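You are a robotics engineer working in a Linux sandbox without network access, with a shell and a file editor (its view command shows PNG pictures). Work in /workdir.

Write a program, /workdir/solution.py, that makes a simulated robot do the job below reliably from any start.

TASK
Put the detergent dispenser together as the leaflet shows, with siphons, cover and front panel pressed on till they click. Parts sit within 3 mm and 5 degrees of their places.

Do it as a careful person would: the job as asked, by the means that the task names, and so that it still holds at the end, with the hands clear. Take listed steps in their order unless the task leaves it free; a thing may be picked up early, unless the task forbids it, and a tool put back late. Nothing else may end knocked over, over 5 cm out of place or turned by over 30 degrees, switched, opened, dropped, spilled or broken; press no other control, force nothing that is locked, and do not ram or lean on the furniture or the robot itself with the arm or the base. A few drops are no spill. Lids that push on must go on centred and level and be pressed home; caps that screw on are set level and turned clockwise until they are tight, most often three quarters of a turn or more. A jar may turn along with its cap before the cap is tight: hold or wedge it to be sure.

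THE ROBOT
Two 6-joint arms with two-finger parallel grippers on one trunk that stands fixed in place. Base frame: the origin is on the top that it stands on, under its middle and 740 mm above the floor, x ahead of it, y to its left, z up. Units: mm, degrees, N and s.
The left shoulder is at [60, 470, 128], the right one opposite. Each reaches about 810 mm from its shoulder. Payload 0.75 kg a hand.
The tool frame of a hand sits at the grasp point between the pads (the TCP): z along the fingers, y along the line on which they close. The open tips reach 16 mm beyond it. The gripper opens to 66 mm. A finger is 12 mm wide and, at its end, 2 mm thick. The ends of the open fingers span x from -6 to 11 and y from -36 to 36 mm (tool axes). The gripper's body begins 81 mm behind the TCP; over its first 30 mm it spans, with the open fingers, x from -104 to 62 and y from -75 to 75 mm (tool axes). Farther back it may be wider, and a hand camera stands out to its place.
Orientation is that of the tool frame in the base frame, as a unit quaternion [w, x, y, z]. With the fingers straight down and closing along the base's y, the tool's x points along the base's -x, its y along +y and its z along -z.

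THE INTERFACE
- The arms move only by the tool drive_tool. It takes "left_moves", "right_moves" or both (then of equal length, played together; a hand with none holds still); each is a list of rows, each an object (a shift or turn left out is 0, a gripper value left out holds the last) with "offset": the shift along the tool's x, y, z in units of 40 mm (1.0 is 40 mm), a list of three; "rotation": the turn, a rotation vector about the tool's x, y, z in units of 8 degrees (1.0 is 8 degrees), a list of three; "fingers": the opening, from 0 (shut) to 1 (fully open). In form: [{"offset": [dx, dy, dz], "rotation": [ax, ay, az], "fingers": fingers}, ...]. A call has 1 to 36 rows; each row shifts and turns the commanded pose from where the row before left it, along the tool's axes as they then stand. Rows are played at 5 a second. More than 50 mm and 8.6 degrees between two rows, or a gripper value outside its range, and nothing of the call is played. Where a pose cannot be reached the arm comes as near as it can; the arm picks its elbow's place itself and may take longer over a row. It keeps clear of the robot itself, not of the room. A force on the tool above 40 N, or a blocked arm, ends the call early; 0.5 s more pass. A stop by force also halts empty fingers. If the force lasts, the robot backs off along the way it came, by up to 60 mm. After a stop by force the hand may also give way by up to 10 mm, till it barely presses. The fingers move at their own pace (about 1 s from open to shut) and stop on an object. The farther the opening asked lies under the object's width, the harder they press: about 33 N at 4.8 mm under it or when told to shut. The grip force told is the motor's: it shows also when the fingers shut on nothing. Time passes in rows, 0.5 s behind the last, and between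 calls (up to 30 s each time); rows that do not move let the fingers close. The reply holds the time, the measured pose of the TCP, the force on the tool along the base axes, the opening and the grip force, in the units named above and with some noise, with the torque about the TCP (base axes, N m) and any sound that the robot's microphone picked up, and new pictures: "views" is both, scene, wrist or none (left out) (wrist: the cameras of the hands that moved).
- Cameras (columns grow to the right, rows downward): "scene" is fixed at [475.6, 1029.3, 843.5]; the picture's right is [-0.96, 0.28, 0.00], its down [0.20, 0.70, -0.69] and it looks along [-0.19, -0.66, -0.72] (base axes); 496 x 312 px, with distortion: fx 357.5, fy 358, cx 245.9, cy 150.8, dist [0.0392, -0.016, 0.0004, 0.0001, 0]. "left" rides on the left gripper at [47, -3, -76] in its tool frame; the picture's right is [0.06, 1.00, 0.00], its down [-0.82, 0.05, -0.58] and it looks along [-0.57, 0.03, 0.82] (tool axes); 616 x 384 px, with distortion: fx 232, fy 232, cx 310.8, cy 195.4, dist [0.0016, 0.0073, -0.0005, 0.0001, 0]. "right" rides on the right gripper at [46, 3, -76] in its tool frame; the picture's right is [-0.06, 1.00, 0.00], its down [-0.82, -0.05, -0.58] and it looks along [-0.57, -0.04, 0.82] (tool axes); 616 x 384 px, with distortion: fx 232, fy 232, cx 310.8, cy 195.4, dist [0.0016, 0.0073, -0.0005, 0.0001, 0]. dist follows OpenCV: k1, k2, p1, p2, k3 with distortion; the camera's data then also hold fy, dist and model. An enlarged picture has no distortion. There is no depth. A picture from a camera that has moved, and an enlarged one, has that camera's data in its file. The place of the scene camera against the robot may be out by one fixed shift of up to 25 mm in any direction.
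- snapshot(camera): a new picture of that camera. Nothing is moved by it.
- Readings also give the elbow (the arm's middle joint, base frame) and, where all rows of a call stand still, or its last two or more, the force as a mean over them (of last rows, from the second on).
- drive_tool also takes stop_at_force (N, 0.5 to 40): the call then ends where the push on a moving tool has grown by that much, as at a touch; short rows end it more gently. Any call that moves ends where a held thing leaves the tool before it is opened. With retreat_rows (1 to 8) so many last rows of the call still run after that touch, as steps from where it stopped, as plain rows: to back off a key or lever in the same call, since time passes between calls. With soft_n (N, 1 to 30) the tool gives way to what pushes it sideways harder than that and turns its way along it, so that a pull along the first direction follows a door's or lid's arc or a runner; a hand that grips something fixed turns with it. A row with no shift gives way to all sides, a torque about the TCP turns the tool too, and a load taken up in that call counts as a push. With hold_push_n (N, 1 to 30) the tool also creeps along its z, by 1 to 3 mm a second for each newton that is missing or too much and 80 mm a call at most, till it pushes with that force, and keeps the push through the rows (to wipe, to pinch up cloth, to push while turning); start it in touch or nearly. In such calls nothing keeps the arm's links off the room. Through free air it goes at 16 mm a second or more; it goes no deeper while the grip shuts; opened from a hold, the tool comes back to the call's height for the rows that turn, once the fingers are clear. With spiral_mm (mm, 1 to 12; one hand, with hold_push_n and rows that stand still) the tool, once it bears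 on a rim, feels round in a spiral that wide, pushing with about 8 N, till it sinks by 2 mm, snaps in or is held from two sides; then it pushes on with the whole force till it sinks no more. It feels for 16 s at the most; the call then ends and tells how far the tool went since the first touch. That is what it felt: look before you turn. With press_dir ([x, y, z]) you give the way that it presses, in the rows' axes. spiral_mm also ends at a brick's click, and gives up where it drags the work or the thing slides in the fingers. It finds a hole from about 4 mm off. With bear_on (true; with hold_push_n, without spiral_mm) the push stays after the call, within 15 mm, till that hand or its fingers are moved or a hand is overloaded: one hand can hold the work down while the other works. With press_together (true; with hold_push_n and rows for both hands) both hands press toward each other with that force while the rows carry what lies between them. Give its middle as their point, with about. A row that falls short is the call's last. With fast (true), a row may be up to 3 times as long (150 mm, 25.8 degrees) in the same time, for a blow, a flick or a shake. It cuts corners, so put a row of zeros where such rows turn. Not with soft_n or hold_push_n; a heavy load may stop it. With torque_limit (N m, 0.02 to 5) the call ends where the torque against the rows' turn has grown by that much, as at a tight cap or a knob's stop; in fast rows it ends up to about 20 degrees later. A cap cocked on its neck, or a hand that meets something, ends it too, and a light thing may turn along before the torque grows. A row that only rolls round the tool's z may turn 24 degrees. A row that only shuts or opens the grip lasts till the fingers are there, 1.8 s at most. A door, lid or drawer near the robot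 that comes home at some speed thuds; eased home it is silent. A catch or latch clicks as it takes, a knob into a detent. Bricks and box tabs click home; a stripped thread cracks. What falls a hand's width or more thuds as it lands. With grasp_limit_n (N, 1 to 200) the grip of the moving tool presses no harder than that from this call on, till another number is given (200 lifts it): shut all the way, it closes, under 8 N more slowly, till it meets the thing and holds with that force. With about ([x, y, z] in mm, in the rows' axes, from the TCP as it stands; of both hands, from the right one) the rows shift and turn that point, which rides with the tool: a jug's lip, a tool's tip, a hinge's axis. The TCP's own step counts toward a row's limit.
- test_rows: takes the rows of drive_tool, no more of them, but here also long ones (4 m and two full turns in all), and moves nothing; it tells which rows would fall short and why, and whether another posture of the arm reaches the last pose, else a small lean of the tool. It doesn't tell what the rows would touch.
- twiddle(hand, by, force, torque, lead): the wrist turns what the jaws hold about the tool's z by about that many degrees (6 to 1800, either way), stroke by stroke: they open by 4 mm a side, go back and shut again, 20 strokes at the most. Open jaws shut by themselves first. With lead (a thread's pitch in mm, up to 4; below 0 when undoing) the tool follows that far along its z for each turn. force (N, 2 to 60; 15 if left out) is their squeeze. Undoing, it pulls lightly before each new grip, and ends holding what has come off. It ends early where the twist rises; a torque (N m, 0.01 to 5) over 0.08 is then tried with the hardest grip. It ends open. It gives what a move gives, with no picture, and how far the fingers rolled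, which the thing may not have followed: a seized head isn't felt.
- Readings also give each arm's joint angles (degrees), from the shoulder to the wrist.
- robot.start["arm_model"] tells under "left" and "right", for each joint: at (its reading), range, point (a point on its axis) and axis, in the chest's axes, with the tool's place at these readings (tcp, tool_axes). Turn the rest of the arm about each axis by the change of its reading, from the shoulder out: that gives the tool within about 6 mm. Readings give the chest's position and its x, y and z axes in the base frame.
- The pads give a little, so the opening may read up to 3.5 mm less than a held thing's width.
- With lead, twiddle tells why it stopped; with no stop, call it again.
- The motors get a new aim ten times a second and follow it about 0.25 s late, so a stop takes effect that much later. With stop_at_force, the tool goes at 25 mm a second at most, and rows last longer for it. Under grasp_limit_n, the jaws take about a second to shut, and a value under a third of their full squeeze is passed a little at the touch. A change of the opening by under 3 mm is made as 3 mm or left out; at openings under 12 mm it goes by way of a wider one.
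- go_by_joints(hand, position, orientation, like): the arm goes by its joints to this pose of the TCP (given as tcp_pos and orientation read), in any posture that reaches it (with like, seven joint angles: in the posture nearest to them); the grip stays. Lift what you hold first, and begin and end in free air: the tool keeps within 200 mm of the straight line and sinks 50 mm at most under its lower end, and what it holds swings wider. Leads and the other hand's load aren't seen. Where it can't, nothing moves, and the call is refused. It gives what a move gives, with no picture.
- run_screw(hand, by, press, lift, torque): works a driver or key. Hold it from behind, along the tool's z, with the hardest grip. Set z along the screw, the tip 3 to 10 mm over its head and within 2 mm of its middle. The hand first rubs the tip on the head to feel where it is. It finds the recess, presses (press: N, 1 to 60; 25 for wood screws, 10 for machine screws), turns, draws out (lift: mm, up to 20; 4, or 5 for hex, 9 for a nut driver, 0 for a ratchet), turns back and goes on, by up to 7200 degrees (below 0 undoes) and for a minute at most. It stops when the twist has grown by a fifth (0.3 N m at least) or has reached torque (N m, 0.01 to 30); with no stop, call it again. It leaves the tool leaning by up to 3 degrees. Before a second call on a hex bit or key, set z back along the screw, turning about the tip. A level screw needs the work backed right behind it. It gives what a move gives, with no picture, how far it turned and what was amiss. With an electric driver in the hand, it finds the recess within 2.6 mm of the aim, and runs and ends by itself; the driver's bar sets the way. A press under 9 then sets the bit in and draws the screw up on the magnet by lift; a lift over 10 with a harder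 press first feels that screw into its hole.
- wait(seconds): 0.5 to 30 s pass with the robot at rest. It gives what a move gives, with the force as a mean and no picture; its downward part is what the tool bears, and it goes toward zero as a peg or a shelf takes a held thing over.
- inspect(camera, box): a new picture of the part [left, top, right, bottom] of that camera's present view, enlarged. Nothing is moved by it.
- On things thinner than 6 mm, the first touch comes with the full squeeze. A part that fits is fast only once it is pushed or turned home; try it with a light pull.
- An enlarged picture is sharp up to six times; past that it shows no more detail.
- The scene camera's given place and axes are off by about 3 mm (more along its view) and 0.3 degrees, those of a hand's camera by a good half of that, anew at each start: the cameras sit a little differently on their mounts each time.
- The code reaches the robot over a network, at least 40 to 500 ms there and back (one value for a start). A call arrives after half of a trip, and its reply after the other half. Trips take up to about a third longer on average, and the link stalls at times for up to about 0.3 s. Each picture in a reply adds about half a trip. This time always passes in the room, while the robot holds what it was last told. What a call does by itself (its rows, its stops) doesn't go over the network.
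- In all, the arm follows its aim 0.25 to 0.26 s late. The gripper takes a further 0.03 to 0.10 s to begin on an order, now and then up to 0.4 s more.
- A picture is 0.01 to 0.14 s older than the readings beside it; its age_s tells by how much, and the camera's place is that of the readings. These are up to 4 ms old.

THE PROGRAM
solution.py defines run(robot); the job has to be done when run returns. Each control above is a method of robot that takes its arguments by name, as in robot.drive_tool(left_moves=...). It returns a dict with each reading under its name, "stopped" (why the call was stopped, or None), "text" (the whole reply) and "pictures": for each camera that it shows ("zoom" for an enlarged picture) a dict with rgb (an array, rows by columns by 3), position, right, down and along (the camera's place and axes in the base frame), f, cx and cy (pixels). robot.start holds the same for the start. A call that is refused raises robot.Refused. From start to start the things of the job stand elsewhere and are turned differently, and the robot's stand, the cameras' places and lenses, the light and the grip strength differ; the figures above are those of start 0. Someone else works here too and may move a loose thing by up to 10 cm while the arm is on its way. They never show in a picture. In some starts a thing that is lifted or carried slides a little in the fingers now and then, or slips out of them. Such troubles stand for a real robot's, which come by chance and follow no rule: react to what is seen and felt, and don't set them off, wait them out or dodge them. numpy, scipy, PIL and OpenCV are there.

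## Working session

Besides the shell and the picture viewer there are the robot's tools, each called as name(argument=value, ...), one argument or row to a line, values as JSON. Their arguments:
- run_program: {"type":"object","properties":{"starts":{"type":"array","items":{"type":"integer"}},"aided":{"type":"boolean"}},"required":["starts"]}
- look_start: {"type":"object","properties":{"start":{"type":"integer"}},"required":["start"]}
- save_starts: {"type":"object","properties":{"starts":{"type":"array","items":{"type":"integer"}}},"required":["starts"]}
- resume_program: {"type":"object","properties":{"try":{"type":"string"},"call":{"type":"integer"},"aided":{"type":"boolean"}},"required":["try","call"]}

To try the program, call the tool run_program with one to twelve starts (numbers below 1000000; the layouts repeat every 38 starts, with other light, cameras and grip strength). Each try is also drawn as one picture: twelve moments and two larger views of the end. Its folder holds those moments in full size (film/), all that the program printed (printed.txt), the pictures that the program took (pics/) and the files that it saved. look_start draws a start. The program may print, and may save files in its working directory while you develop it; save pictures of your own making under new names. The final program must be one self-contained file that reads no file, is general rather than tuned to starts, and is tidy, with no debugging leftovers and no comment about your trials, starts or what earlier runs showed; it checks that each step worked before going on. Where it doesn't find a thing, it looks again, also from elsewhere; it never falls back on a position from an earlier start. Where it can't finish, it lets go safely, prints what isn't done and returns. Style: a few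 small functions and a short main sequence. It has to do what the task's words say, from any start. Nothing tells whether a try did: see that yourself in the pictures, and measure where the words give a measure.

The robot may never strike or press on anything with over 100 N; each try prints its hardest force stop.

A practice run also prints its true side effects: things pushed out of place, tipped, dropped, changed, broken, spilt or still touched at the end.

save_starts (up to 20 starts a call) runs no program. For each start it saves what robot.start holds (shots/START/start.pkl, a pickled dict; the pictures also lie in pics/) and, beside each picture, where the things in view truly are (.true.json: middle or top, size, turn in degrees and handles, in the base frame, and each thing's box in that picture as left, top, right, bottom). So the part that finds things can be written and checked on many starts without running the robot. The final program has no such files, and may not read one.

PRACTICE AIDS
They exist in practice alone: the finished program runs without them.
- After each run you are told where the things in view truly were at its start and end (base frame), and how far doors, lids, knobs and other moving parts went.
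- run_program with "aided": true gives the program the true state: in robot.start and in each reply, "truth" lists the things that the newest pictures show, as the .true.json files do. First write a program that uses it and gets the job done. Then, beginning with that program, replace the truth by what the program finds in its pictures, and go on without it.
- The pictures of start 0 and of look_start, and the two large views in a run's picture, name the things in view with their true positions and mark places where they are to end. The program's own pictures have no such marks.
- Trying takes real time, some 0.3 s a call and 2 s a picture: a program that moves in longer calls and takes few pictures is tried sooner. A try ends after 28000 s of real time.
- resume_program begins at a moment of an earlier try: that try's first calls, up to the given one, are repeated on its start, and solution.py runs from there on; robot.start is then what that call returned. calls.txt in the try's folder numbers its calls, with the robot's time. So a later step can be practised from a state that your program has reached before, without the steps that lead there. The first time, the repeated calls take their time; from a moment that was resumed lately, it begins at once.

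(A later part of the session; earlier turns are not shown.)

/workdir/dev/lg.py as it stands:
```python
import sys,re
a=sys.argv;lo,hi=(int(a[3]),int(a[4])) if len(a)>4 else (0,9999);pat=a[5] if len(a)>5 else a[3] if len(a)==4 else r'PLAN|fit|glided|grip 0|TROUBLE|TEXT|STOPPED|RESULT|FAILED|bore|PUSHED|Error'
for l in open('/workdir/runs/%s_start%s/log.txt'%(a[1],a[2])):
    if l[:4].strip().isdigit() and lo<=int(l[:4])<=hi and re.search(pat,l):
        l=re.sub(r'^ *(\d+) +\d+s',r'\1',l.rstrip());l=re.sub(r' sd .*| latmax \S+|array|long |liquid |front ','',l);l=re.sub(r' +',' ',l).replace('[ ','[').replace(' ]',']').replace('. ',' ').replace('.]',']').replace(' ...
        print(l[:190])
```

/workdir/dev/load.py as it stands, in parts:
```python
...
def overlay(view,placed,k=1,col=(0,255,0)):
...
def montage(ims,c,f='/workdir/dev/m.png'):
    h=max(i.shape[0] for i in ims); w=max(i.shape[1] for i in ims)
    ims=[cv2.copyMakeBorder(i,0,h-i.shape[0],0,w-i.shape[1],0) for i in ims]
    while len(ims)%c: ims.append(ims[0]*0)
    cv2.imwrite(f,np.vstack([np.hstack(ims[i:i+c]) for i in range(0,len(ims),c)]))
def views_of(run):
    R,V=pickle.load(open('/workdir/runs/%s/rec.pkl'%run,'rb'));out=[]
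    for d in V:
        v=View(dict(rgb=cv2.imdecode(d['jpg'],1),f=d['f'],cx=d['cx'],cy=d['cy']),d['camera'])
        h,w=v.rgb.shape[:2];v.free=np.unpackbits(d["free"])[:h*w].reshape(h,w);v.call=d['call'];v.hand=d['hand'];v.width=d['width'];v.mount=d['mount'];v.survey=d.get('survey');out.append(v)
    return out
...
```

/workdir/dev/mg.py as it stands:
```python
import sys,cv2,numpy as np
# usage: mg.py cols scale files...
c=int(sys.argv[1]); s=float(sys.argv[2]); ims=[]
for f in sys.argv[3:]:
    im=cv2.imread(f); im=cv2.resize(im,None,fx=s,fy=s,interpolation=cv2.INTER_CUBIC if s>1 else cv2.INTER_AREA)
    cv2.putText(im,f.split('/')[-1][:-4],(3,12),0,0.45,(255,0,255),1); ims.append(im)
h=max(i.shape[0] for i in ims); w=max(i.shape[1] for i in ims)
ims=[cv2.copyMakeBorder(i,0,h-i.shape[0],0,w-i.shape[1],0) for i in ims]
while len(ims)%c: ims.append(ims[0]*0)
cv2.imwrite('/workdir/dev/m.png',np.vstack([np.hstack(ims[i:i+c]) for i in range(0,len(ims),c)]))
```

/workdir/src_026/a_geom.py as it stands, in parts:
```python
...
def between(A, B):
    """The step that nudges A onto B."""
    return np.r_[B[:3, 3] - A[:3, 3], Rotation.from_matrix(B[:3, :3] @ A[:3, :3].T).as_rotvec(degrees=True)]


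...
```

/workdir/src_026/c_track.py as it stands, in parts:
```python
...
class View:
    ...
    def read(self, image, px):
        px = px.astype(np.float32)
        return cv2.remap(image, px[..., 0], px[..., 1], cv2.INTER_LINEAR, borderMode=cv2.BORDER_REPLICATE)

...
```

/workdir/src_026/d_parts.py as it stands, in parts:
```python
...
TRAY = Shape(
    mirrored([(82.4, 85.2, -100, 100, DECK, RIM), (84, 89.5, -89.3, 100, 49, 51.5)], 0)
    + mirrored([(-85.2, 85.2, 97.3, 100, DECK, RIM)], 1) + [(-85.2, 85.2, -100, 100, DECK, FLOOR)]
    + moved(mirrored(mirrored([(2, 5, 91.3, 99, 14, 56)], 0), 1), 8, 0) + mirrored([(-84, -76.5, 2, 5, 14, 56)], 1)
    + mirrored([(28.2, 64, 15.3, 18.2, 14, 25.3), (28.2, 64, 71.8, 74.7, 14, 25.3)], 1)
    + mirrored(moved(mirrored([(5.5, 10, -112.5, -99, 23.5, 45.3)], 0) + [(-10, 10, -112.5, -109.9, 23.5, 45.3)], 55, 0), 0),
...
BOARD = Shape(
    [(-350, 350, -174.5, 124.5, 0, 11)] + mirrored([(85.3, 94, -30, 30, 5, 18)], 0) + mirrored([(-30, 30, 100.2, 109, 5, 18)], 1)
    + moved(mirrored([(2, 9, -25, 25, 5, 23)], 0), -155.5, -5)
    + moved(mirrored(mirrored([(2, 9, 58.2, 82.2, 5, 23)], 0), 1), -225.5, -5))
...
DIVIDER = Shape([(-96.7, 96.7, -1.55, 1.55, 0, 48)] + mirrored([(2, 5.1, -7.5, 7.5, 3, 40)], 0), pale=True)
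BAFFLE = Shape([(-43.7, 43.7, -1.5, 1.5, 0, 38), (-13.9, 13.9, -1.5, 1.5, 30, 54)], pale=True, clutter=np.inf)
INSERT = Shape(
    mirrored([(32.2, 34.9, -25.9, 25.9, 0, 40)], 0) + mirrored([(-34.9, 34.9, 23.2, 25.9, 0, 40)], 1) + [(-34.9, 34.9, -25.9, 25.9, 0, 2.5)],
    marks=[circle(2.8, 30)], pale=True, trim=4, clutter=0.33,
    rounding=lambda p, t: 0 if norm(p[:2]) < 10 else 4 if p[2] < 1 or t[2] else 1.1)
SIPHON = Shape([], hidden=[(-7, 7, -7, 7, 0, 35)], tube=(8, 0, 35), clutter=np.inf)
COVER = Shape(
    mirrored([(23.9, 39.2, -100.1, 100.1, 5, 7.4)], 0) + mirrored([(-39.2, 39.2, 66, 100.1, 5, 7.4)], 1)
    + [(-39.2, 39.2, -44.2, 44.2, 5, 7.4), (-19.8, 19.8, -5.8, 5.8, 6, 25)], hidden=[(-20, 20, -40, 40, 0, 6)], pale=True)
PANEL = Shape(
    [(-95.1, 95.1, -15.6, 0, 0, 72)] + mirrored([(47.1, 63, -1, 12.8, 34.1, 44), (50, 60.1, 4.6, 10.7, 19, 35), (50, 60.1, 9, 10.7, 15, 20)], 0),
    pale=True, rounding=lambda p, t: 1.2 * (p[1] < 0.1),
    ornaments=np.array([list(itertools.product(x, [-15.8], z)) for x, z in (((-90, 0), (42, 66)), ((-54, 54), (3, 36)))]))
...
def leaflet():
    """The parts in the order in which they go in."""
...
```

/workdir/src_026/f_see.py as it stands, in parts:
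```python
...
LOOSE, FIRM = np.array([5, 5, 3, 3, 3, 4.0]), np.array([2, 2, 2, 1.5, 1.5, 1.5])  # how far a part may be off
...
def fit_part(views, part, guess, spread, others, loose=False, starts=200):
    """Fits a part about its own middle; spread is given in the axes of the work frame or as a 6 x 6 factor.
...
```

```bash
cd /workdir && python3 dev/lg.py 026 234 110 560 'PLAN|fit|glided|grip 0|TROUBLE|TEXT|STOPPED|RESULT|FAILED|PUSHED|FOUND soft' | cut -c1-175
```

```text
113 fit baffle m0.67 n233 [-38.3 -0.6 15.7] [-179.9 -0.2 0.6] step [-0.4 0 -0.6 -0.5 0 0.2] err 
113 fit baffle m0.68 n233 [-38.4 -0.6 15.6] [-179.9 -0.2 0.6] step [-0.4 -0.6 0.2 -0.6 0.2 0.1] err 
113 RESULT baffle True [-0.26 -0.33 0.23 -0.6 0.23 0.12] False None
113 PLAN bleach insert grip 0 [190.2 -50.6 53.5] [-60.6 -1.3 -176.2] to [46 45 15.4] [0 0 0] True q [-68 10 113 -4 53 -49] [-46 21 96 0 61 90]
116 fit bleach insert m0.64 n387 [190.3 -48.8 11.3] [119.6 -1 0.3] step [-2.7 1.2 -2.3 -0.1 4.7 0.2] err 
121 glided left 0.6 off [-0.3 0.7 0.7 0.1 0.1 0.2] w65.6 11.8:3 6.2:3 0.6:3
122 grip 0 -> 50.1
128 fit bleach insert m0.45 n745 [37.7 48.2 76.2] [0.3 0.8 0.4] step [-0.3 0.3 0.7 0 0.6 -0.2] err 
133 fit bleach insert m0.49 n744 [43.7 44 69.1] [-0.2 0.3 -0.6] step [-0.6 0.2 0.5 -0.5 0.7 -0.2] err 
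157 glided left 4.3 off [0 0.2 4.3 0.1 -0.1 0] w50.1 8.9:3 4.6:3 4.2:10 4.2:10 4.1:12 4.1:14 4.3:1
163 fit bleach insert m0.67 n570 [45.5 45.5 15.4] [0 0.2 -0.2] step [-0.6 0.2 -0.3 -0.3 0.3 0] err 
163 fit bleach insert m0.67 n570 [45.5 45.5 15.4] [0 0.2 -0.2] step [-0.5 0.5 0 -0.2 0.2 0] err 
163 RESULT bleach insert True [-0.48 0.58 0.03 -0.22 0.19 0.04] False None
163 PLAN softener insert grip 0 [145.4 86.1 53.5] [32.5 -2.1 -177.6] to [46 -45 15.4] [0 0 0] True q [-59 29 83 0 63 -136] [-48 6 118 0 54 88]
167 fit softener insert m0.59 n387 [145.1 86.7 11.9] [-147.5 -0.7 -0.4] step [-0.7 -1.7 -1.7 -3.2 1.2 -0.1] err 
171 glided left 1.0 off [0.1 0.5 1 0.2 0 -0.1] w65.1 16.2:3 8.1:3 1.0:3
172 grip 0 -> 50.2
179 fit softener insert m0.37 n737 [38.8 -49.5 75.7] [0.2 -0.4 -0.2] step [-1.7 0.6 1 -0.1 -0.8 0.3] err 
184 fit softener insert m0.40 n742 [47.5 -45.4 68.9] [-0.4 0.3 0.6] step [1.3 0.7 -0.9 0.6 0.6 0.1] err 
217 glided left 13.2 off [0.1 0.4 13.2 0.2 -0.1 0.3] w50.0 20.1:7 18.3:7 16.8:8 15.2:7 13.4:7 13.0:12 13.2:1
222 fit softener insert m0.15 n517 [40.7 -45.4 84.3] [-0.2 -5.6 -0.4] step [-3.4 0.2 8.7 0.2 -5.4 -0.2] err 
227 fit softener insert m0.29 n646 [46.6 -44.5 71.5] [-0.1 0.7 -0.2] step [1.5 1 0.7 -0.2 0.8 -0.7] err 
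239 glided left 22.4 off [-0.5 1.3 22.4 0.3 0.1 -0] w50.0 37.4:3 34.1:3 30.6:3 25.6:3 22.4:5 22.2:13 22.4:2
244 fit softener insert m0.28 n630 [44.4 -46.6 79.9] [0 2 -0.1] step [-1.3 -0.5 3.6 -0.3 1.7 -1.1] err 
249 fit softener insert m0.29 n635 [44.2 -44.5 68.6] [-0.1 0.1 0.8] step [-1.2 0.3 -1.3 0.5 0.2 -1.6] err 
263 glided left 24.9 off [-0.4 1.4 24.9 0.4 0.1 0.1] w50.0 35.2:4 30.8:3 28.0:4 24.9:7 24.8:11 24.7:14 24.9:3
268 fit softener insert m0.17 n509 [44.4 -45.6 74.3] [0.1 1 0.4] step [-1.2 0.4 -0.9 0.7 1.1 -1.6] err 
274 fit softener insert m0.30 n646 [44.8 -45 68.7] [0 -0.2 -0.1] step [-1.1 0.4 -0.9 0.7 0.1 -1.6] err 
280 glided left 50.0 off [-1.7 1.5 50 0.6 0.3 -0] w50.0 54.4:3 51.4:4 50.7:12 49.9:13 50.0:-1
285 fit softener insert m0.29 n647 [45.2 -44.9 74.2] [-0.1 1.3 0] step [-2.7 0.8 -2 0.5 1.4 -1.3] err 
290 fit softener insert m0.16 n517 [44.6 -44.8 69.7] [0 1.1 -0.4] step [-1.7 0.6 -0.9 0.1 1.2 -1.4] err 
298 glided left 47.5 off [-1.7 0.9 47.5 0.3 0.3 -0.1] w50.0 55.2:3 50.7:3 48.2:6 47.6:9 47.4:12 47.5:-0
303 fit softener insert m0.26 n672 [45.2 -45.8 71.2] [0.1 0.6 -0.5] step [-1.8 -0.4 -4.7 -0.4 0.5 -1.1] err 
307 fit softener insert m0.32 n674 [45.1 -44.9 72.2] [0 0.5 0.2] step [0.1 0.8 1.4 0.3 -0.1 -1.2] err 
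315 glided left 45.2 off [-2.8 1.3 45.2 0.5 0.2 0.1] w50.0 54.2:3 50.5:3 46.7:4 45.4:11 45.3:10 45.2:13 45.2:-0
320 fit softener insert m0.27 n676 [45.2 -45 75.7] [0.1 0.7 0.3] step [-1.5 1.7 -0.4 0.5 0.9 -1] err 
325 fit softener insert m0.27 n674 [45.1 -45.6 71.1] [0.1 0.5 -0.3] step [-1.3 1.5 0.8 0.1 0.6 -1] err 
334 glided left 45.6 off [-3.3 1.3 45.6 0.4 0.5 -0.1] w50.0 55.3:3 50.9:3 47.0:5 45.8:9 45.6:13 45.6:-0
334 TROUBLE the softener insert does not go in
338 glided left 20.4 off [-2 0.1 20.4 0.3 0.7 -0.3] w50.0 20.6:13 20.4:-0
365 FOUND softener insert [155.2 -44.4 11.9] [165.2 -0.8 0.5] mid [155.5 -44.2 31.8] truth None
365 FOUND softener siphon [150.1 -116 11.5] [30.2 0 -0.4] mid [150 -115.9 29] truth None
365 PLAN softener insert grip 89 [155.8 -44.1 51.8] [-14.8 0.8 179.5] to [46 -45 15.4] [0 0 0] True q [-66 11 112 1 55 -95] [-48 6 118 0 54 88]
371 fit softener insert m0.55 n403 [154.8 -42.6 11.8] [164.9 -1.4 -1.6] step [-0.4 1.7 -0.1 2.2 0 -0.3] err 
377 glided left 0.1 off [0 0.7 0.1 0.1 0.2 -0] w64.0 14.2:3 5.5:3 0.1:3
378 grip 0 -> 50.2
384 fit softener insert m0.36 n734 [40.2 -44.7 75.5] [0.2 1 1.6] step [-0.2 1.4 0.5 1.5 0.4 0.2] err 
389 fit softener insert m0.39 n741 [44.9 -46 68.8] [-0.1 0.9 -0.3] step [-1 1.2 -0.7 1.4 1 -0.1] err 
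409 glided left 29.5 off [1.7 0.1 29.5 0.2 0 -0.2] w50.1 37.0:11 34.8:8 32.9:10 31.6:10 29.5:11 29.3:14 29.5:2
414 fit softener insert m0.23 n766 [35.3 -46.9 69.9] [-2 15.2 -1.7] step [-8.1 -0.9 -5.6 -0.2 15.2 -1.7] err 
419 fit softener insert m0.29 n752 [41.5 -43.9 74.4] [-0.2 8 -0.8] step [-4.3 -0.7 5.6 -0.9 8.4 -1.6] err 
438 glided left 26.4 off [1.5 0.5 26.4 0.2 -0.1 -0.3] w50.0 32.8:9 31.8:8 29.2:7 27.2:8 27.0:11 26.2:14 26.4:3
443 fit softener insert m0.17 n795 [56.9 -43.7 69.3] [0.7 -2.9 -0.2] step [10.4 0.3 -4.6 -0.5 -3 -1] err 
449 fit softener insert m0.19 n845 [50.5 -45.2 62.3] [0.1 -3.2 0.2] step [4.8 0.4 -7.4 -0.2 -3.1 -0.7] err 
475 glided left 1.1 off [2.2 -0.8 1.1 0.1 -0.1 -0.3] w49.9 9.2:10 7.1:8 5.7:9 3.8:9 1.7:8 0.9:8 1.1:-1
482 fit softener insert m0.07 n506 [48.5 -44.9 13.6] [-1.2 0.3 -0.1] step [0.1 1.3 1 -0.2 0.4 -0.9] err 
482 fit softener insert m0.07 n532 [45.6 -44.6 16.2] [-1 -0.1 -0.4] step [-0.4 0.4 0.8 -0.4 -0.1 -1] err 
482 TROUBLE the softener insert isn't where it was expected
506 FOUND softener insert [77.4 -44.8 48.2] [38.6 87.8 -142] mid [57.4 -45 47.7] truth None
506 FOUND softener siphon [151.2 -115.7 11.5] [30.2 0.5 -0.8] mid [151.2 -115.4 29] truth None
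506 PLAN softener insert grip 158 [56.5 -45.8 79.6] [-89.4 1.3 -178.3] to [-79.2 -132.8 46.3] [-150 90 0] False q [-48 3 117 -2 56 -2] [-18 -7 130 0 55 -2]
513 fit softener insert m0.56 n541 [77.7 -45.1 50.4] [14.1 87 -167.1] step [0.3 -0.3 2.1 -0.6 -1.3 0.5] err 
524 glided left 2.2 off [0.1 0.3 2.3 0.5 0 0] w53.8 15.2:3 11.7:4 7.7:4 4.2:4 2.0:8 2.1:12 2.2:3
526 grip 0 -> 37.5
529 fit softener insert m0.40 n247 [-74.8 -130.1 76.3] [97.1 88.2 -112] step [1.4 0.1 0.7 1.1 0.4 -0.8] err 
535 glided left 7.4 off [-2.1 -0.7 7.4 0.2 0.2 0] w36.4 15.7:3 11.2:4 8.6:6 7.2:17 7.4:4
540 fit softener insert m0.54 n245 [-79.6 -133.2 48] [51 86.4 -160] step [1.8 0.2 2.3 2.6 -2.5 1] err 
540 PLAN softener insert grip 46 [-105.2 -148.7 53.3] [29.7 -48.4 -178.1] to [-147.8 -129.7 11.4] [45 0 0] False q [14 11 129 -44 71 -34] [17 13 126 -48 64 138]
544 fit softener insert m0.42 n371 [-78.8 -130.9 47.3] [43.4 85.2 -168.5] step [0.8 2.3 -0.7 0.4 -1.3 0.8] err 
553 glided left -0.4 off [0.1 0.4 -0.3 0 0.1 0.2] w66.0 20.2:2 16.9:3 13.3:4 9.2:3 4.7:3 1.8:3 -0.4:3
554 grip 0 -> 50.1
557 locate l FAILED m0.20 n279 [0 0 0 0 0 0]
558 fit softener insert m0.41 n265 [-147.1 -129.4 40.8] [46.1 2.7 0.6] step [-0.6 0.2 -1.1 -1.8 2.5 1.2] err 
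```

```bash
cd /workdir && R=runs/026_start234; python3 dev/mg.py 2 1.2 $R/v0179_fit_0.jpg $R/v0179_fit_1.jpg $R/v0184_fit_0.jpg $R/v0184_fit_1.jpg $R/v0222_fit_0.jpg $R/v0222_fit_1.jpg
```

```text
(no output)
```

View /workdir/dev/m.png

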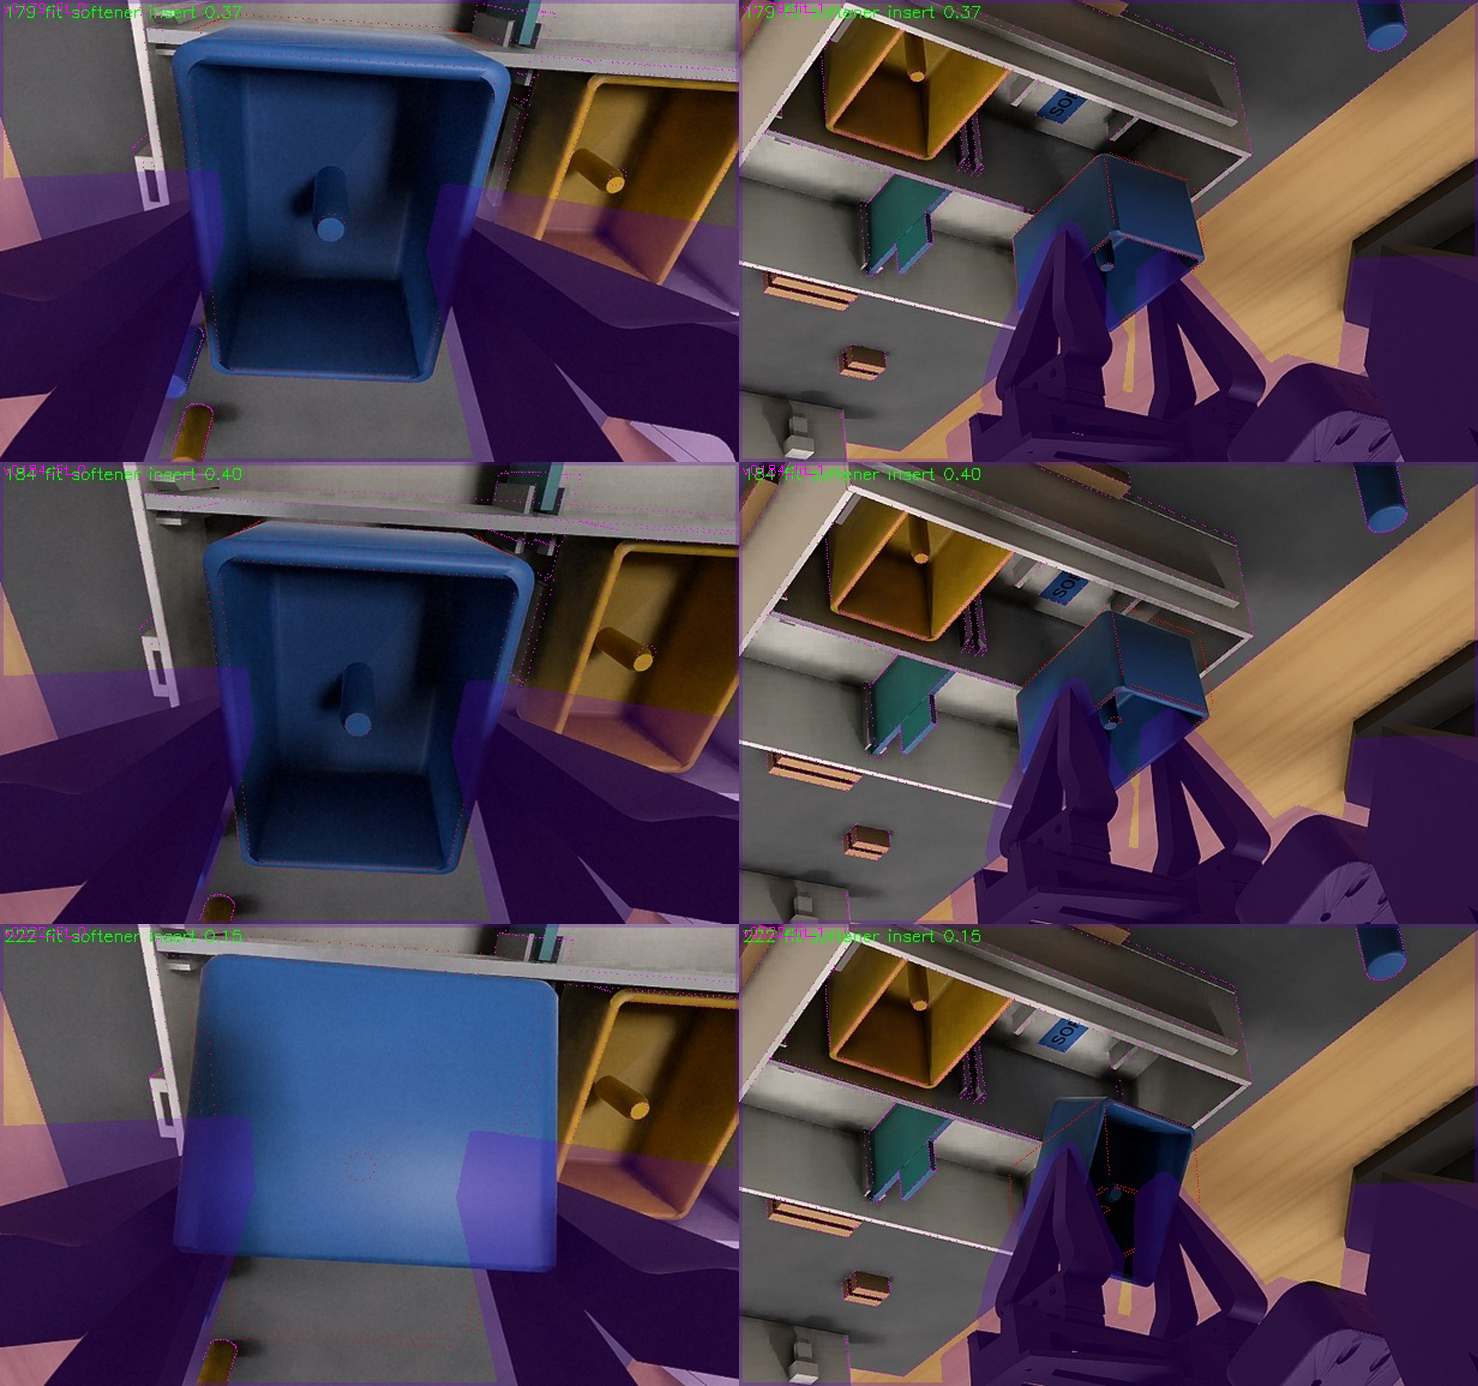

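```bash
cd /workdir && sed -n '/^ 12[0-9]/,/^ 223/p' runs/026_start234/log.txt | cut -c1-170 | head -60; grep -h "locate l" runs/026_start*/log.txt | awk '{print}' | wc -l
```

```text
 121 304s   glided left 0.6 off [-0.3  0.7  0.7  0.1  0.1  0.2] w65.6 latmax 0.8 11.8:3 6.2:3 0.6:3
 122 306s   grip 0 -> 50.1
 125 321s locate l  m0.64 n509 [-6.1  1.   0.8  0.4  0.6  0.4]
 127 323s locate r  m0.70 n926 [ 0.1 -0.   0.1  0.   0.   0. ]
 128 325s  fit bleach insert m0.45 n745 [37.7 48.2 76.2] [0.3 0.8 0.4] step [-0.3  0.3  0.7 -0.   0.6 -0.2] err  sd 0.06 0.20
 129 327s   settled [ 0.11 -0.59 -1.31 -0.02 -0.23  0.09]
 130 327s locate l  m0.66 n400 [-2.2  0.2 -0.5 -0.1 -0.1 -0.2]
 132 329s locate r  m0.70 n920 [ 0. -0.  0.  0.  0. -0.]
 133 331s  fit bleach insert m0.49 n744 [43.7 44.  69.1] [-0.2  0.3 -0.6] step [-0.6  0.2  0.5 -0.5  0.7 -0.2] err  sd 0.06 0.22
 138 336s   settled [-0.23  0.4  -0.93 -0.06  0.09  0.05]
 157 360s   glided left 4.3 off [ 0.   0.2  4.3  0.1 -0.1  0. ] w50.1 latmax 0.8 8.9:3 4.6:3 4.2:10 4.2:10 4.1:12 4.1:14 4.3:1
 160 364s locate l  m0.73 n461 [-0.2 -0.1 -0.   0.2 -0.2 -0.1]
 162 365s locate r  m0.71 n917 [ 0.  -0.1  0.   0.   0.   0. ]
 163 367s  fit bleach insert m0.67 n570 [45.5 45.5 15.4] [ 0.   0.2 -0.2] step [-0.6  0.2 -0.3 -0.3  0.3  0. ] err  sd 0.08 0.24
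 163 367s  fit bleach insert m0.67 n570 [45.5 45.5 15.4] [ 0.   0.2 -0.2] step [-0.5  0.5  0.  -0.2  0.2  0. ] err  sd 0.08 0.24
 163 367s RESULT bleach insert True [-0.48  0.58  0.03 -0.22  0.19  0.04] False None
 163 367s PLAN softener insert grip 0 [145.4  86.1  53.5] [  32.5   -2.1 -177.6] to [ 46.  -45.   15.4] [0. 0. 0.] True q [ -59.   29.   83.    0.   63. -136.] [-48.   6.
 166 377s locate l  m0.63 n477 [ 8.6  2.6  1.3  0.1 -0.4  0. ]
 167 378s  fit softener insert m0.59 n387 [145.1  86.7  11.9] [-147.5   -0.7   -0.4] step [-0.7 -1.7 -1.7 -3.2  1.2 -0.1] err  sd 0.14 0.41
 168 379s   settled [ 0.19  0.21  1.11  0.16 -0.15 -0.  ]
 171 382s   glided left 1.0 off [ 0.1  0.5  1.   0.2 -0.  -0.1] w65.1 latmax 1.3 16.2:3 8.1:3 1.0:3
 172 383s   grip 0 -> 50.2
 176 403s locate l  m0.61 n396 [-4.1 -4.8 -2.3 -0.3  0.6 -0.1]
 178 405s locate r  m0.71 n840 [ 0.2 -0.1 -0.1  0.   0.  -0. ]
 179 406s  fit softener insert m0.37 n737 [ 38.8 -49.5  75.7] [ 0.2 -0.4 -0.2] step [-1.7  0.6  1.  -0.1 -0.8  0.3] err  sd 0.06 0.22
 180 408s   settled [-0.06 -0.47 -0.71 -0.02 -0.27 -0.28]
 181 409s locate l  m0.56 n342 [ 0.1 -0.1  0.2 -0.  -0.   0. ]
 183 411s locate r  m0.70 n852 [ 0.1 -0.   0.1  0.   0.   0. ]
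 184 413s  fit softener insert m0.40 n742 [ 47.5 -45.4  68.9] [-0.4  0.3  0.6] step [ 1.3  0.7 -0.9  0.6  0.6  0.1] err  sd 0.07 0.22
 188 418s   settled [-0.4   0.23  0.16  0.06  0.16 -0.14]
 217 473s   glided left 13.2 off [ 0.1  0.4 13.2  0.2 -0.1  0.3] w50.0 latmax 3.1 20.1:7 18.3:7 16.8:8 15.2:7 13.4:7 13.0:12 13.2:1
 219 480s locate l  m0.64 n348 [-2.1  0.1 -0.2 -0.  -0.1 -0. ]
 221 482s locate r  m0.69 n843 [ 0.9  0.  -0.1  0.   0.   0. ]
 222 484s  fit softener insert m0.15 n517 [ 40.7 -45.4  84.3] [-0.2 -5.6 -0.4] step [-3.4  0.2  8.7  0.2 -5.4 -0.2] err  sd 0.12 0.45
 223 487s   settled [-0.56 -0.21 -0.01  0.1  -0.12  0.26]
526
```

```bash
cd /workdir && cat dev/load.py dev/t34.py; cat dev/mock.py | head -80; python3 dev/lg.py 026 234 558 900 'PLAN|fit|glided|grip 0|TROUBLE|TEXT|STOPPED|RESULT|FAILED|PUSHED|FOUND softener i' | cut -c1-175 | head -30
```

```text
import sys,pickle,glob,json,time
exec(''.join(open(f).read() for f in sorted(glob.glob('/workdir/src/[a-y]_*.py'))))
np.set_printoptions(precision=2,suppress=True,linewidth=170)
def cam_of(pic): 
    R=np.c_[pic['right'],pic['down'],pic['along']];u,_,v=np.linalg.svd(R);return pose(pic['position'],u@v)
def overlay(view,placed,k=1,col=(0,255,0)):
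    im=cv2.resize(view.rgb[...,::-1],None,fx=k,fy=k,interpolation=cv2.INTER_CUBIC).copy()
    fr=cv2.resize(view.free,None,fx=k,fy=k,interpolation=cv2.INTER_NEAREST)
    im[(fr==0)]=(im[fr==0]*0.7+np.array([60,0,30])).astype(np.uint8)
    for i,(s,T) in enumerate(placed):
        p,t,*b=view.visible_edges(s,T,placed[:i]+placed[i+1:],5000)
        for u in (view.project(p)+0.5)*k-0.5:
            x,y=int(round(u[0])),int(round(u[1]))
            cv2.circle(im,(x,y),1 if k>2 else 0,[(0,0,255),(255,0,255),(0,200,0),(255,120,0)][i%4],-1)
    return im
def montage(ims,c,f='/workdir/dev/m.png'):
    h=max(i.shape[0] for i in ims); w=max(i.shape[1] for i in ims)
    ims=[cv2.copyMakeBorder(i,0,h-i.shape[0],0,w-i.shape[1],0) for i in ims]
    while len(ims)%c: ims.append(ims[0]*0)
    cv2.imwrite(f,np.vstack([np.hstack(ims[i:i+c]) for i in range(0,len(ims),c)]))
def views_of(run):
    R,V=pickle.load(open('/workdir/runs/%s/rec.pkl'%run,'rb'));out=[]
    for d in V:
        v=View(dict(rgb=cv2.imdecode(d['jpg'],1),f=d['f'],cx=d['cx'],cy=d['cy']),d['camera'])
        h,w=v.rgb.shape[:2];v.free=np.unpackbits(d["free"])[:h*w].reshape(h,w);v.call=d['call'];v.hand=d['hand'];v.width=d['width'];v.mount=d['mount'];v.survey=d.get('survey');out.append(v)
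    return out
def ptxt(T): return '%s %s'%(T[:3,3].round(1),Rotation.from_matrix(T[:3,:3]).as_euler('ZYX',degrees=True).round(1))
E=lambda p,a:pose(p,Rotation.from_euler('ZYX',a,degrees=True).as_matrix())
exec(open('/workdir/dev/load.py').read())
import os
P=leaflet()[-1];SH=[TRAY,BOARD,DIVIDER,BAFFLE,INSERT,SIPHON,COVER,PANEL]
face=shift(0,-7.8,0)@turn('z',180)@shift(0,7.8,0)
for run in sorted(glob.glob('/workdir/runs/02[1-4]*')):
    if not os.path.exists(run+'/fits.pkl'): continue
    F=[f for f in pickle.load(open(run+'/fits.pkl','rb')) if 'panel' in f[1] and f[6].get('loose') and f[7][2,2]>.9]
    if not F: continue
    V=views_of(os.path.basename(run));out=[]
    for f in F:
        vs=[V[i] for i in f[2]];oth=[(SH[i],T) for i,T in f[5]]
        a,b=[fit_part(vs,P,T,LOOSE,oth,True) for T in (f[3],f[3]@face)]
        out.append('%d: %.2f/%.2f (%.2f/%.2f)'%(f[0],a.score,b.score,stray_edges(vs[0],P,a.pose,oth),stray_edges(vs[0],P,b.pose,oth)))
    print(os.path.basename(run),'  '.join(out),flush=True)
import sys,glob,pickle,json,time,traceback,types
exec(''.join(open(f).read() for f in sorted(glob.glob('/workdir/src/[a-z]_*.py'))))
np.set_printoptions(precision=1,suppress=True,linewidth=170)
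def ptxt(T): return '%s %s'%(T[:3,3].round(),Rotation.from_matrix(T[:3,:3]).as_euler('ZYX',degrees=True).round())
def layout(n):
    tr={}
    for f in glob.glob('/workdir/shots/%d/pics/*.true.json'%n):
        d=json.load(open(f))
        for t in (d if isinstance(d,list) else d.get('things',d.get('truth',[]))): tr[t['name']]=t
    b=tr['grey work board'];W=shift(0,-25,0)@inv(shift(*b['centre'][:2],0)@turn('z',b['yaw']));out={}
    for p in leaflet():
        t=tr.get({'cover':'insert cover'}.get(p.name,p.name))
        if t is None: out[p.name]=shift(296,-5,DECK) if p.name=='cover' else shift(151,-115,DECK);continue
        T=shift(*apply(W,t['centre']))@turn('z',t['yaw']-b['yaw'])@turn('x',t['tilt'])@shift(*-p.middle)
        out[p.name]=T if t['tilt'] else p.resting(T)
    return W,out
class Mock:
    class Refused(Exception): pass
    def __init__(s,n):
        s.start=pickle.load(open('/workdir/shots/%d/start.pkl'%n,'rb'));s.W,s.true=layout(n);s.r=dict(s.start);s.T={};s.held=None;s.n=0
        for h in('left','right'):
            w,x,y,z=s.start[h+'_orientation'];s.T[h]=pose(s.start[h+'_tcp_pos'],Rotation.from_quat([x,y,z,w]).as_matrix())
    def drive_tool(s,**k):
        (h,rows),=k.items();h=h[:-6];s.n+=1;s.r['text']='';s.r['stopped']=None
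        assert 0<len(rows)<=36
        for r in rows:
            o,a=np.array(r.get('offset',[0,0,0]))*40,np.array(r.get('rotation',[0,0,0]))*8
            assert norm(o)<=50 and norm(a)<=8.6,(o,a)
            s.T[h]=s.T[h]@nudged(np.eye(4),np.r_[o,a])
            if 'fingers' in r:
                w=r['fingers']*66;tool=s.W@s.T[h]
                if w>0: s.held=None
                else:
                    for p in WK[0].parts:
                        G=s.true[p.name]@p.grips;d=norm(G[:,:3,3]-tool[:3,3],axis=1)+10*norm(G[:,:3,1]-tool[:3,1],axis=1)
                        if d.min()<9: s.held=(p,inv(tool)@s.true[p.name]);w=p.widths[d.argmin()]-1
                s.r[h+'_gripper_width']=w
        if s.held and h=='left':
            p=s.held[0];T=s.W@s.T[h]@s.held[1];near=norm(p.miss(T)[:2])<4 and norm(p.miss(T)[3:])<6
            low=p.miss(T)[2] if near else apply(T,p.shape.hull)[:,2].min()-DECK
            s.true[p.name]=shift(0,0,max(0,-low))@T
            if near and low<0 and p.push: s.r['text']='snap'
        elif h=='left':
            for p in WK[0].parts:
                m=p.miss(s.true[p.name])
                if norm(m[:2])<4 and p.drop: s.true[p.name]=shift(0,0,-m[2])@s.true[p.name]
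        x,y,z,w=Rotation.from_matrix(s.T[h][:3,:3]).as_quat();s.r[h+'_orientation']=[w,x,y,z];s.r[h+'_tcp_pos']=s.T[h][:3,3]
        s.r[h+'_ft_force']=[0,0,0]
        return dict(s.r)
    def inspect(s,camera,box): return {'pictures':{'zoom':s.start['pictures'][camera]}}
WK=[None];RB=[None];LOGS=[]
def ft(s): WK[0]=s;s.arm.base=RB[0].W@s.arm.base
Sight.find_tray=ft;Sight.locate=lambda *a,**k:True
PLAY=PLAY*0
def fit_part(views,part,guess,spread,others,loose=False,starts=0):
    T=min((RB[0].true[part.name]@S for S in part.turns),key=lambda T:norm(between(T,guess)[3:]))
    return types.SimpleNamespace(pose=T,score=.7)
def recognise(parts,views,newest):
    for p in parts:
        if p.pose is None: p.pose,p.sure=RB[0].true[p.name],p.shape.tube is None
    return []
def bore_contrast(v,p,z): return .05 if z else .3
_plan=Terrain.plan
def plan(s,arm,p):
    r=_plan(s,arm,p);LOGS.append(p.name[0]+p.name.split()[-1][0]+str(r[0])+'*'*int(r[2]));return r
Terrain.plan=plan
if __name__=='__main__':
  for n in (map(int,sys.argv[1:]) if len(sys.argv)>1 else range(38)):
    RB[0]=Mock(n);LOGS.clear();t=time.time();print(n,end=' ')
    try: run(RB[0])
    except Exception: print(traceback.format_exc()[-700:])
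    print('   ',' '.join(LOGS),RB[0].n,'calls %.0fs'%(time.time()-t),flush=True)
558 fit softener insert m0.41 n265 [-147.1 -129.4 40.8] [46.1 2.7 0.6] step [-0.6 0.2 -1.1 -1.8 2.5 1.2] err 
563 glided left 10.8 off [0.3 0.4 10.8 0.1 -0.2 0.1] w50.1 15.5:3 12.2:8 10.6:10 10.8:0
567 fit softener insert m0.33 n429 [-153.2 -135.9 11.6] [45.2 -0.1 -0.2] step [-5.8 -6.5 -2.6 -0.1 -0.1 0.1] err 
567 PLAN softener insert grip 1 [-153.4 -135.8 51.6] [45.2 -0.1 179.8] to [46 -45 15.4] [180 0 0] True q [-9 1 124 0 53 -98] [-48 6 117 0 55 89]
572 fit softener insert m0.38 n415 [-150.6 -135.7 12.8] [44.3 -2 2.1] step [2.6 0.1 1.1 2.9 0.3 -0.8] err 
577 glided left 0.1 off [0.1 0.1 0.1 -0.2 0 -0.2] w65.1 15.0:4 6.3:3 0.1:3
578 grip 0 -> 49.3
584 fit softener insert m0.24 n750 [41 -44.9 72] [-179.6 -1.2 0.8] step [0.9 1.6 -2 0.2 -0.3 0.5] err 
592 fit softener insert m0.25 n579 [45.3 -45.3 72.9] [179.9 4.5 -0.2] step [-0.4 2.2 3.2 0.6 -5.7 0.7] err 
611 glided left 34.1 off [4.1 0.6 34.1 0.3 -0.3 -0.1] w49.3 40.8:11 38.7:11 37.4:11 35.9:11 34.0:11 33.8:15 34.1:2
616 fit softener insert m0.20 n553 [34.4 -47.2 70.9] [179.2 -3.3 0.7] step [-8 0.3 -5.3 0 3.2 -0] err 
622 fit softener insert m0.28 n723 [48 -45.1 69.7] [-179.9 0 -0.6] step [1.8 0.9 0.4 0.8 0.3 0.1] err 
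637 glided left 29.4 off [-2.1 1.4 29.4 0.6 0.2 0.1] w49.3 42.9:3 36.8:3 34.7:2 32.0:5 30.2:5 29.2:13 29.4:2
642 fit softener insert m0.23 n739 [43.6 -45.3 72.7] [179.9 1 0.2] step [0.8 1 -3.3 0.4 -0.8 -0.1] err 
647 fit softener insert m0.22 n738 [45.7 -46.9 70.7] [180 -0.3 0.3] step [-0.4 -0.5 0.2 0.1 0.3 0] err 
664 glided left 27.2 off [-4.5 0.8 27.2 0.3 0.3 0.4] w49.3 31.5:7 30.1:8 29.6:9 28.5:10 27.6:10 27.1:13 27.2:3
669 fit softener insert m0.20 n564 [42.9 -42.3 81.2] [-180 -0.7 -0.5] step [-3.6 2.4 5.1 0.8 0.8 0.6] err 
675 fit softener insert m0.25 n531 [41.9 -44.6 76.4] [-179.9 -2.7 0] step [-4.3 2.8 6.8 0.9 3 0.9] err 
683 TROUBLE the hand does not get to where it is sent
696 glided left 10.6 off [-4 1.2 10.6 0.1 0.4 0.2] w49.4 16.2:11 12.2:12 10.6:17 10.6:7
723 FOUND softener insert [183.7 -54.5 51.5] [-15 0.6 -179.5] mid [183.6 -54.3 31.5] truth None
723 TROUBLE the softener insert lies where it can't be gripped
747 FOUND softener insert [183.6 -54.1 51.9] [-14.5 0.6 -178.4] mid [183.5 -53.5 31.9] truth None
747 TROUBLE the softener insert lies where it can't be gripped
765 FOUND softener insert [183.7 -53.9 52.1] [-14.6 1 179.3] mid [183.3 -54 32.1] truth None
765 TROUBLE the softener insert lies where it can't be gripped
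792 FOUND softener insert [183.8 -53.8 51.4] [-14.6 0.7 179.3] mid [183.5 -54 31.4] truth None
792 TROUBLE the softener insert lies where it can't be gripped
810 FOUND softener insert [183.6 -54.7 51.5] [-14.5 0.4 -178.3] mid [183.7 -54.1 31.5] truth None
810 TROUBLE the softener insert lies where it can't be gripped
```

```bash
cd /workdir && cat dev/mv.py; python3 dev/mv.py 026 234 184 218; cat > dev/t35.py <<'E'
exec(open('/workdir/dev/load.py').read())
SH=[TRAY,BOARD,DIVIDER,BAFFLE,INSERT,SIPHON,COVER,PANEL];PP={p.name:p for p in leaflet()}
run=sys.argv[1];calls=list(map(int,sys.argv[2:]))
V=views_of(run);F=pickle.load(open('/workdir/runs/%s/fits.pkl'%run,'rb'));ims=[]
for c in calls:
    f=[f for f in F if f[0]==c][0];P=PP[f[1]];oth=[(SH[i],T) for i,T in f[5]]
    for i in f[2]:
        g=fit_part([V[i]],P,f[7],FIRM*0.01,oth,starts=1);h=fit_part([V[i]],P,f[3],f[4],oth)
        print(c,V[i].hand,'at joint fit m%.2f n%d'%(g.match,g.seen),'alone m%.2f'%h.match,between(f[7],h.pose))
        ims.append(overlay(V[i],[(P.shape,f[7])]+oth,k=3 if 0 else 2))
montage(ims,2)
E
python3 dev/t35.py 026_start234 179 184
```

```text
exec(open('/workdir/dev/load.py').read())
R,V=pickle.load(open('runs/%s_start%s/rec.pkl'%(sys.argv[1],sys.argv[2]),'rb'));lo,hi=int(sys.argv[3]),int(sys.argv[4]);c=0
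for m in R:
    if m[0]=='move':
        c=m[1]
        if lo<=c<=hi: print(c,ptxt(m[6]),'miss',(m[4]-m[3]).round(2),'F',m[5].round())
    elif lo<=c<=hi and m[1]=='left': print('   cam->tool',ptxt(m[3]@inv(m[5])))
185 [ 44.9 -45.6 110.1] [ 180.    -0.2 -179.3] miss [ 0.29  0.03  0.09 -0.18 -0.05  0.25] F [ 1. -7. -1.]
186 [ 46.2 -44.6 111.6] [ 179.7   -0.2 -179.5] miss [ 0.03  0.03 -0.21 -0.11  0.11  0.22] F [-1. -5. -2.]
187 [ 46.2 -44.5 111.1] [ 179.9   -0.3 -179.8] miss [ 0.03 -0.08  0.03 -0.07 -0.28  0.05] F [0. 3. 2.]
188 [ 45.7 -45.1 110.9] [ 179.7   -0.5 -179.5] miss [-0.03 -0.01 -0.03  0.18 -0.02  0.05] F [-0.  0.  1.]
189 [ 46.2 -45.7 106.7] [ 179.7   -0.3 -179.5] miss [-0.04 -0.12  0.19  0.01 -0.19  0.1 ] F [0. 1. 3.]
190 [ 46.2 -44.9 102.6] [ 179.7   -0.3 -179.5] miss [-0.03  0.03  0.02  0.01 -0.18  0.11] F [1. 1. 3.]
191 [ 46.2 -44.6 102.1] [ 179.7   -0.4 -179.8] miss [-0.03 -0.34 -0.23  0.04  0.2   0.1 ] F [0. 1. 9.]
192 [ 45.7 -44.6 101.6] [ 180.    -0.5 -179.8] miss [-0.04 -0.5  -0.26  0.18  0.2  -0.16] F [ 0.  1. 10.]
193 [ 46.5 -44.4 100.4] [ 180.    -0.3 -179.6] miss [-0.08 -0.41 -0.42  0.05  0.29 -0.18] F [ 2. -2.  8.]
194 [ 47.  -44.4  99.2] [ 179.9   -0.2 -179.7] miss [-0.1  -0.48 -0.42 -0.13  0.2  -0.16] F [ 2.  0. 11.]
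195 [ 47.5 -44.4  98. ] [ 179.9    0.  -179.8] miss [-0.12 -0.54 -0.41 -0.37  0.06 -0.1 ] F [ 3.  1. 11.]
196 [ 48.7 -44.4  94.9] [ 179.4   -0.1 -179.6] miss [-0.36 -0.28 -0.38 -0.43 -0.15  0.15] F [ 3.  0. 10.]
197 [ 48.7 -44.9  94. ] [ 179.4   -0.1 -179.6] miss [-0.49 -0.38 -0.38 -0.54 -0.1   0.24] F [3. 3. 9.]
198 [ 49.1 -45.2  92.6] [ 179.3   -0.2 -179.3] miss [-0.73 -0.31 -0.51 -0.56  0.1   0.28] F [ 4. -1.  9.]
199 [ 48.7 -45.2  91.5] [ 179.6   -0.1 -179.5] miss [-0.8  -0.38 -0.5  -0.68  0.09  0.22] F [5. 3. 9.]
200 [ 48.9 -45.1  90.2] [ 179.6   -0.2 -179.6] miss [-1.01 -0.46 -0.43 -0.69 -0.06  0.14] F [ 5.  0. 10.]
201 [ 48.6 -45.1  88.9] [ 179.6   -0.2 -179.6] miss [-1.11 -0.49 -0.43 -0.76 -0.1   0.18] F [ 6.  1. 10.]
202 [ 48.6 -45.3  87. ] [ 179.6   -0.3 -179.4] miss [-1.3  -0.39 -0.49 -0.73 -0.01  0.08] F [ 5. -1.  9.]
203 [ 48.8 -45.2  85.8] [ 179.6   -0.3 -179.1] miss [-1.47 -0.23 -0.77 -0.79  0.37  0.05] F [ 7.  0. 10.]
204 [ 48.4 -45.5  84.7] [ 179.5   -0.2 -179.2] miss [-1.54 -0.3  -0.76 -0.88  0.44  0.25] F [ 7.  1. 10.]
205 [ 48.5 -45.5  83.4] [ 179.7   -0.2 -179.5] miss [-1.7  -0.43 -0.64 -0.9   0.26  0.03] F [7. 2. 9.]
206 [ 48.4 -45.5  81.5] [ 179.7   -0.3 -179.4] miss [-1.84 -0.35 -0.65 -0.9   0.28 -0.04] F [8. 1. 9.]
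207 [ 48.3 -45.4  80.1] [ 179.7   -0.3 -179.4] miss [-1.97 -0.35 -0.67 -0.93  0.31 -0.08] F [ 9.  1. 10.]
208 [ 48.2 -45.7  77.6] [ 179.6   -0.3 -179.1] miss [-2.08 -0.14 -0.73 -0.99  0.43  0.02] F [ 9. -0.  9.]
209 [ 48.3 -45.8  75.4] [ 179.6   -0.2 -179.5] miss [-2.2  -0.27 -0.43 -1.05 -0.    0.04] F [9. 3. 9.]
210 [ 48.  -46.   74.5] [ 179.6   -0.2 -179.8] miss [-2.29 -0.55 -0.19 -1.07 -0.25  0.07] F [9. 2. 8.]
211 [ 47.7 -45.9  71.9] [ 179.3   -0.  -179.3] miss [-2.23 -0.28 -0.28 -1.36 -0.11  0.66] F [10.  0.  7.]
212 [ 47.4 -46.2  70.1] [ 179.4   -0.1 -179.1] miss [-2.23 -0.19 -0.35 -1.26  0.08  0.51] F [9. 0. 7.]
213 [ 47.2 -46.2  68.6] [ 179.8   -0.1 -179.2] miss [-2.23 -0.23 -0.29 -1.41  0.08  0.36] F [9. 0. 8.]
214 [ 46.9 -45.9  67. ] [ 179.8   -0.3 -179.1] miss [-2.27 -0.13 -0.39 -1.35  0.24  0.3 ] F [9. 0. 7.]
215 [ 46.1 -46.1  65.2] [ 179.9   -0.3 -179.1] miss [-2.18 -0.12 -0.35 -1.4   0.3   0.33] F [ 9. -0.  7.]
216 [ 46.  -45.2  64.7] [-179.8   -0.3 -179.5] miss [-2.2  -0.29 -0.35 -1.33  0.18 -0.01] F [ 9.  1. 12.]
217 [ 46.2 -44.9  64.9] [-179.8   -0.3 -179.6] miss [ 0.   -0.03  0.   -0.05 -0.08  0.03] F [1. 2. 1.]
218 [ 46.  -45.2 116.1] [-179.9   -0.3 -179.4] miss [ 0.04  0.1   0.01 -0.05 -0.08 -0.17] F [1. 1. 3.]
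   cam->tool [ 44.  -45.2 116. ] [-180.    -0.2 -179.4]
179 left at joint fit m0.33 n356 alone m0.46 [ 1.08 -0.19 -1.08 -0.06  1.3  -0.36]
179 right at joint fit m0.41 n381 alone m0.50 [-4.75 -2.57 -2.56  0.16  1.63 -0.08]
184 left at joint fit m0.50 n356 alone m0.53 [-0.03 -0.03 -0.28 -0.13  0.52  0.03]
184 right at joint fit m0.26 n386 alone m0.51 [-6.27 -1.67 -1.14  0.16  1.51 -0.25]
```

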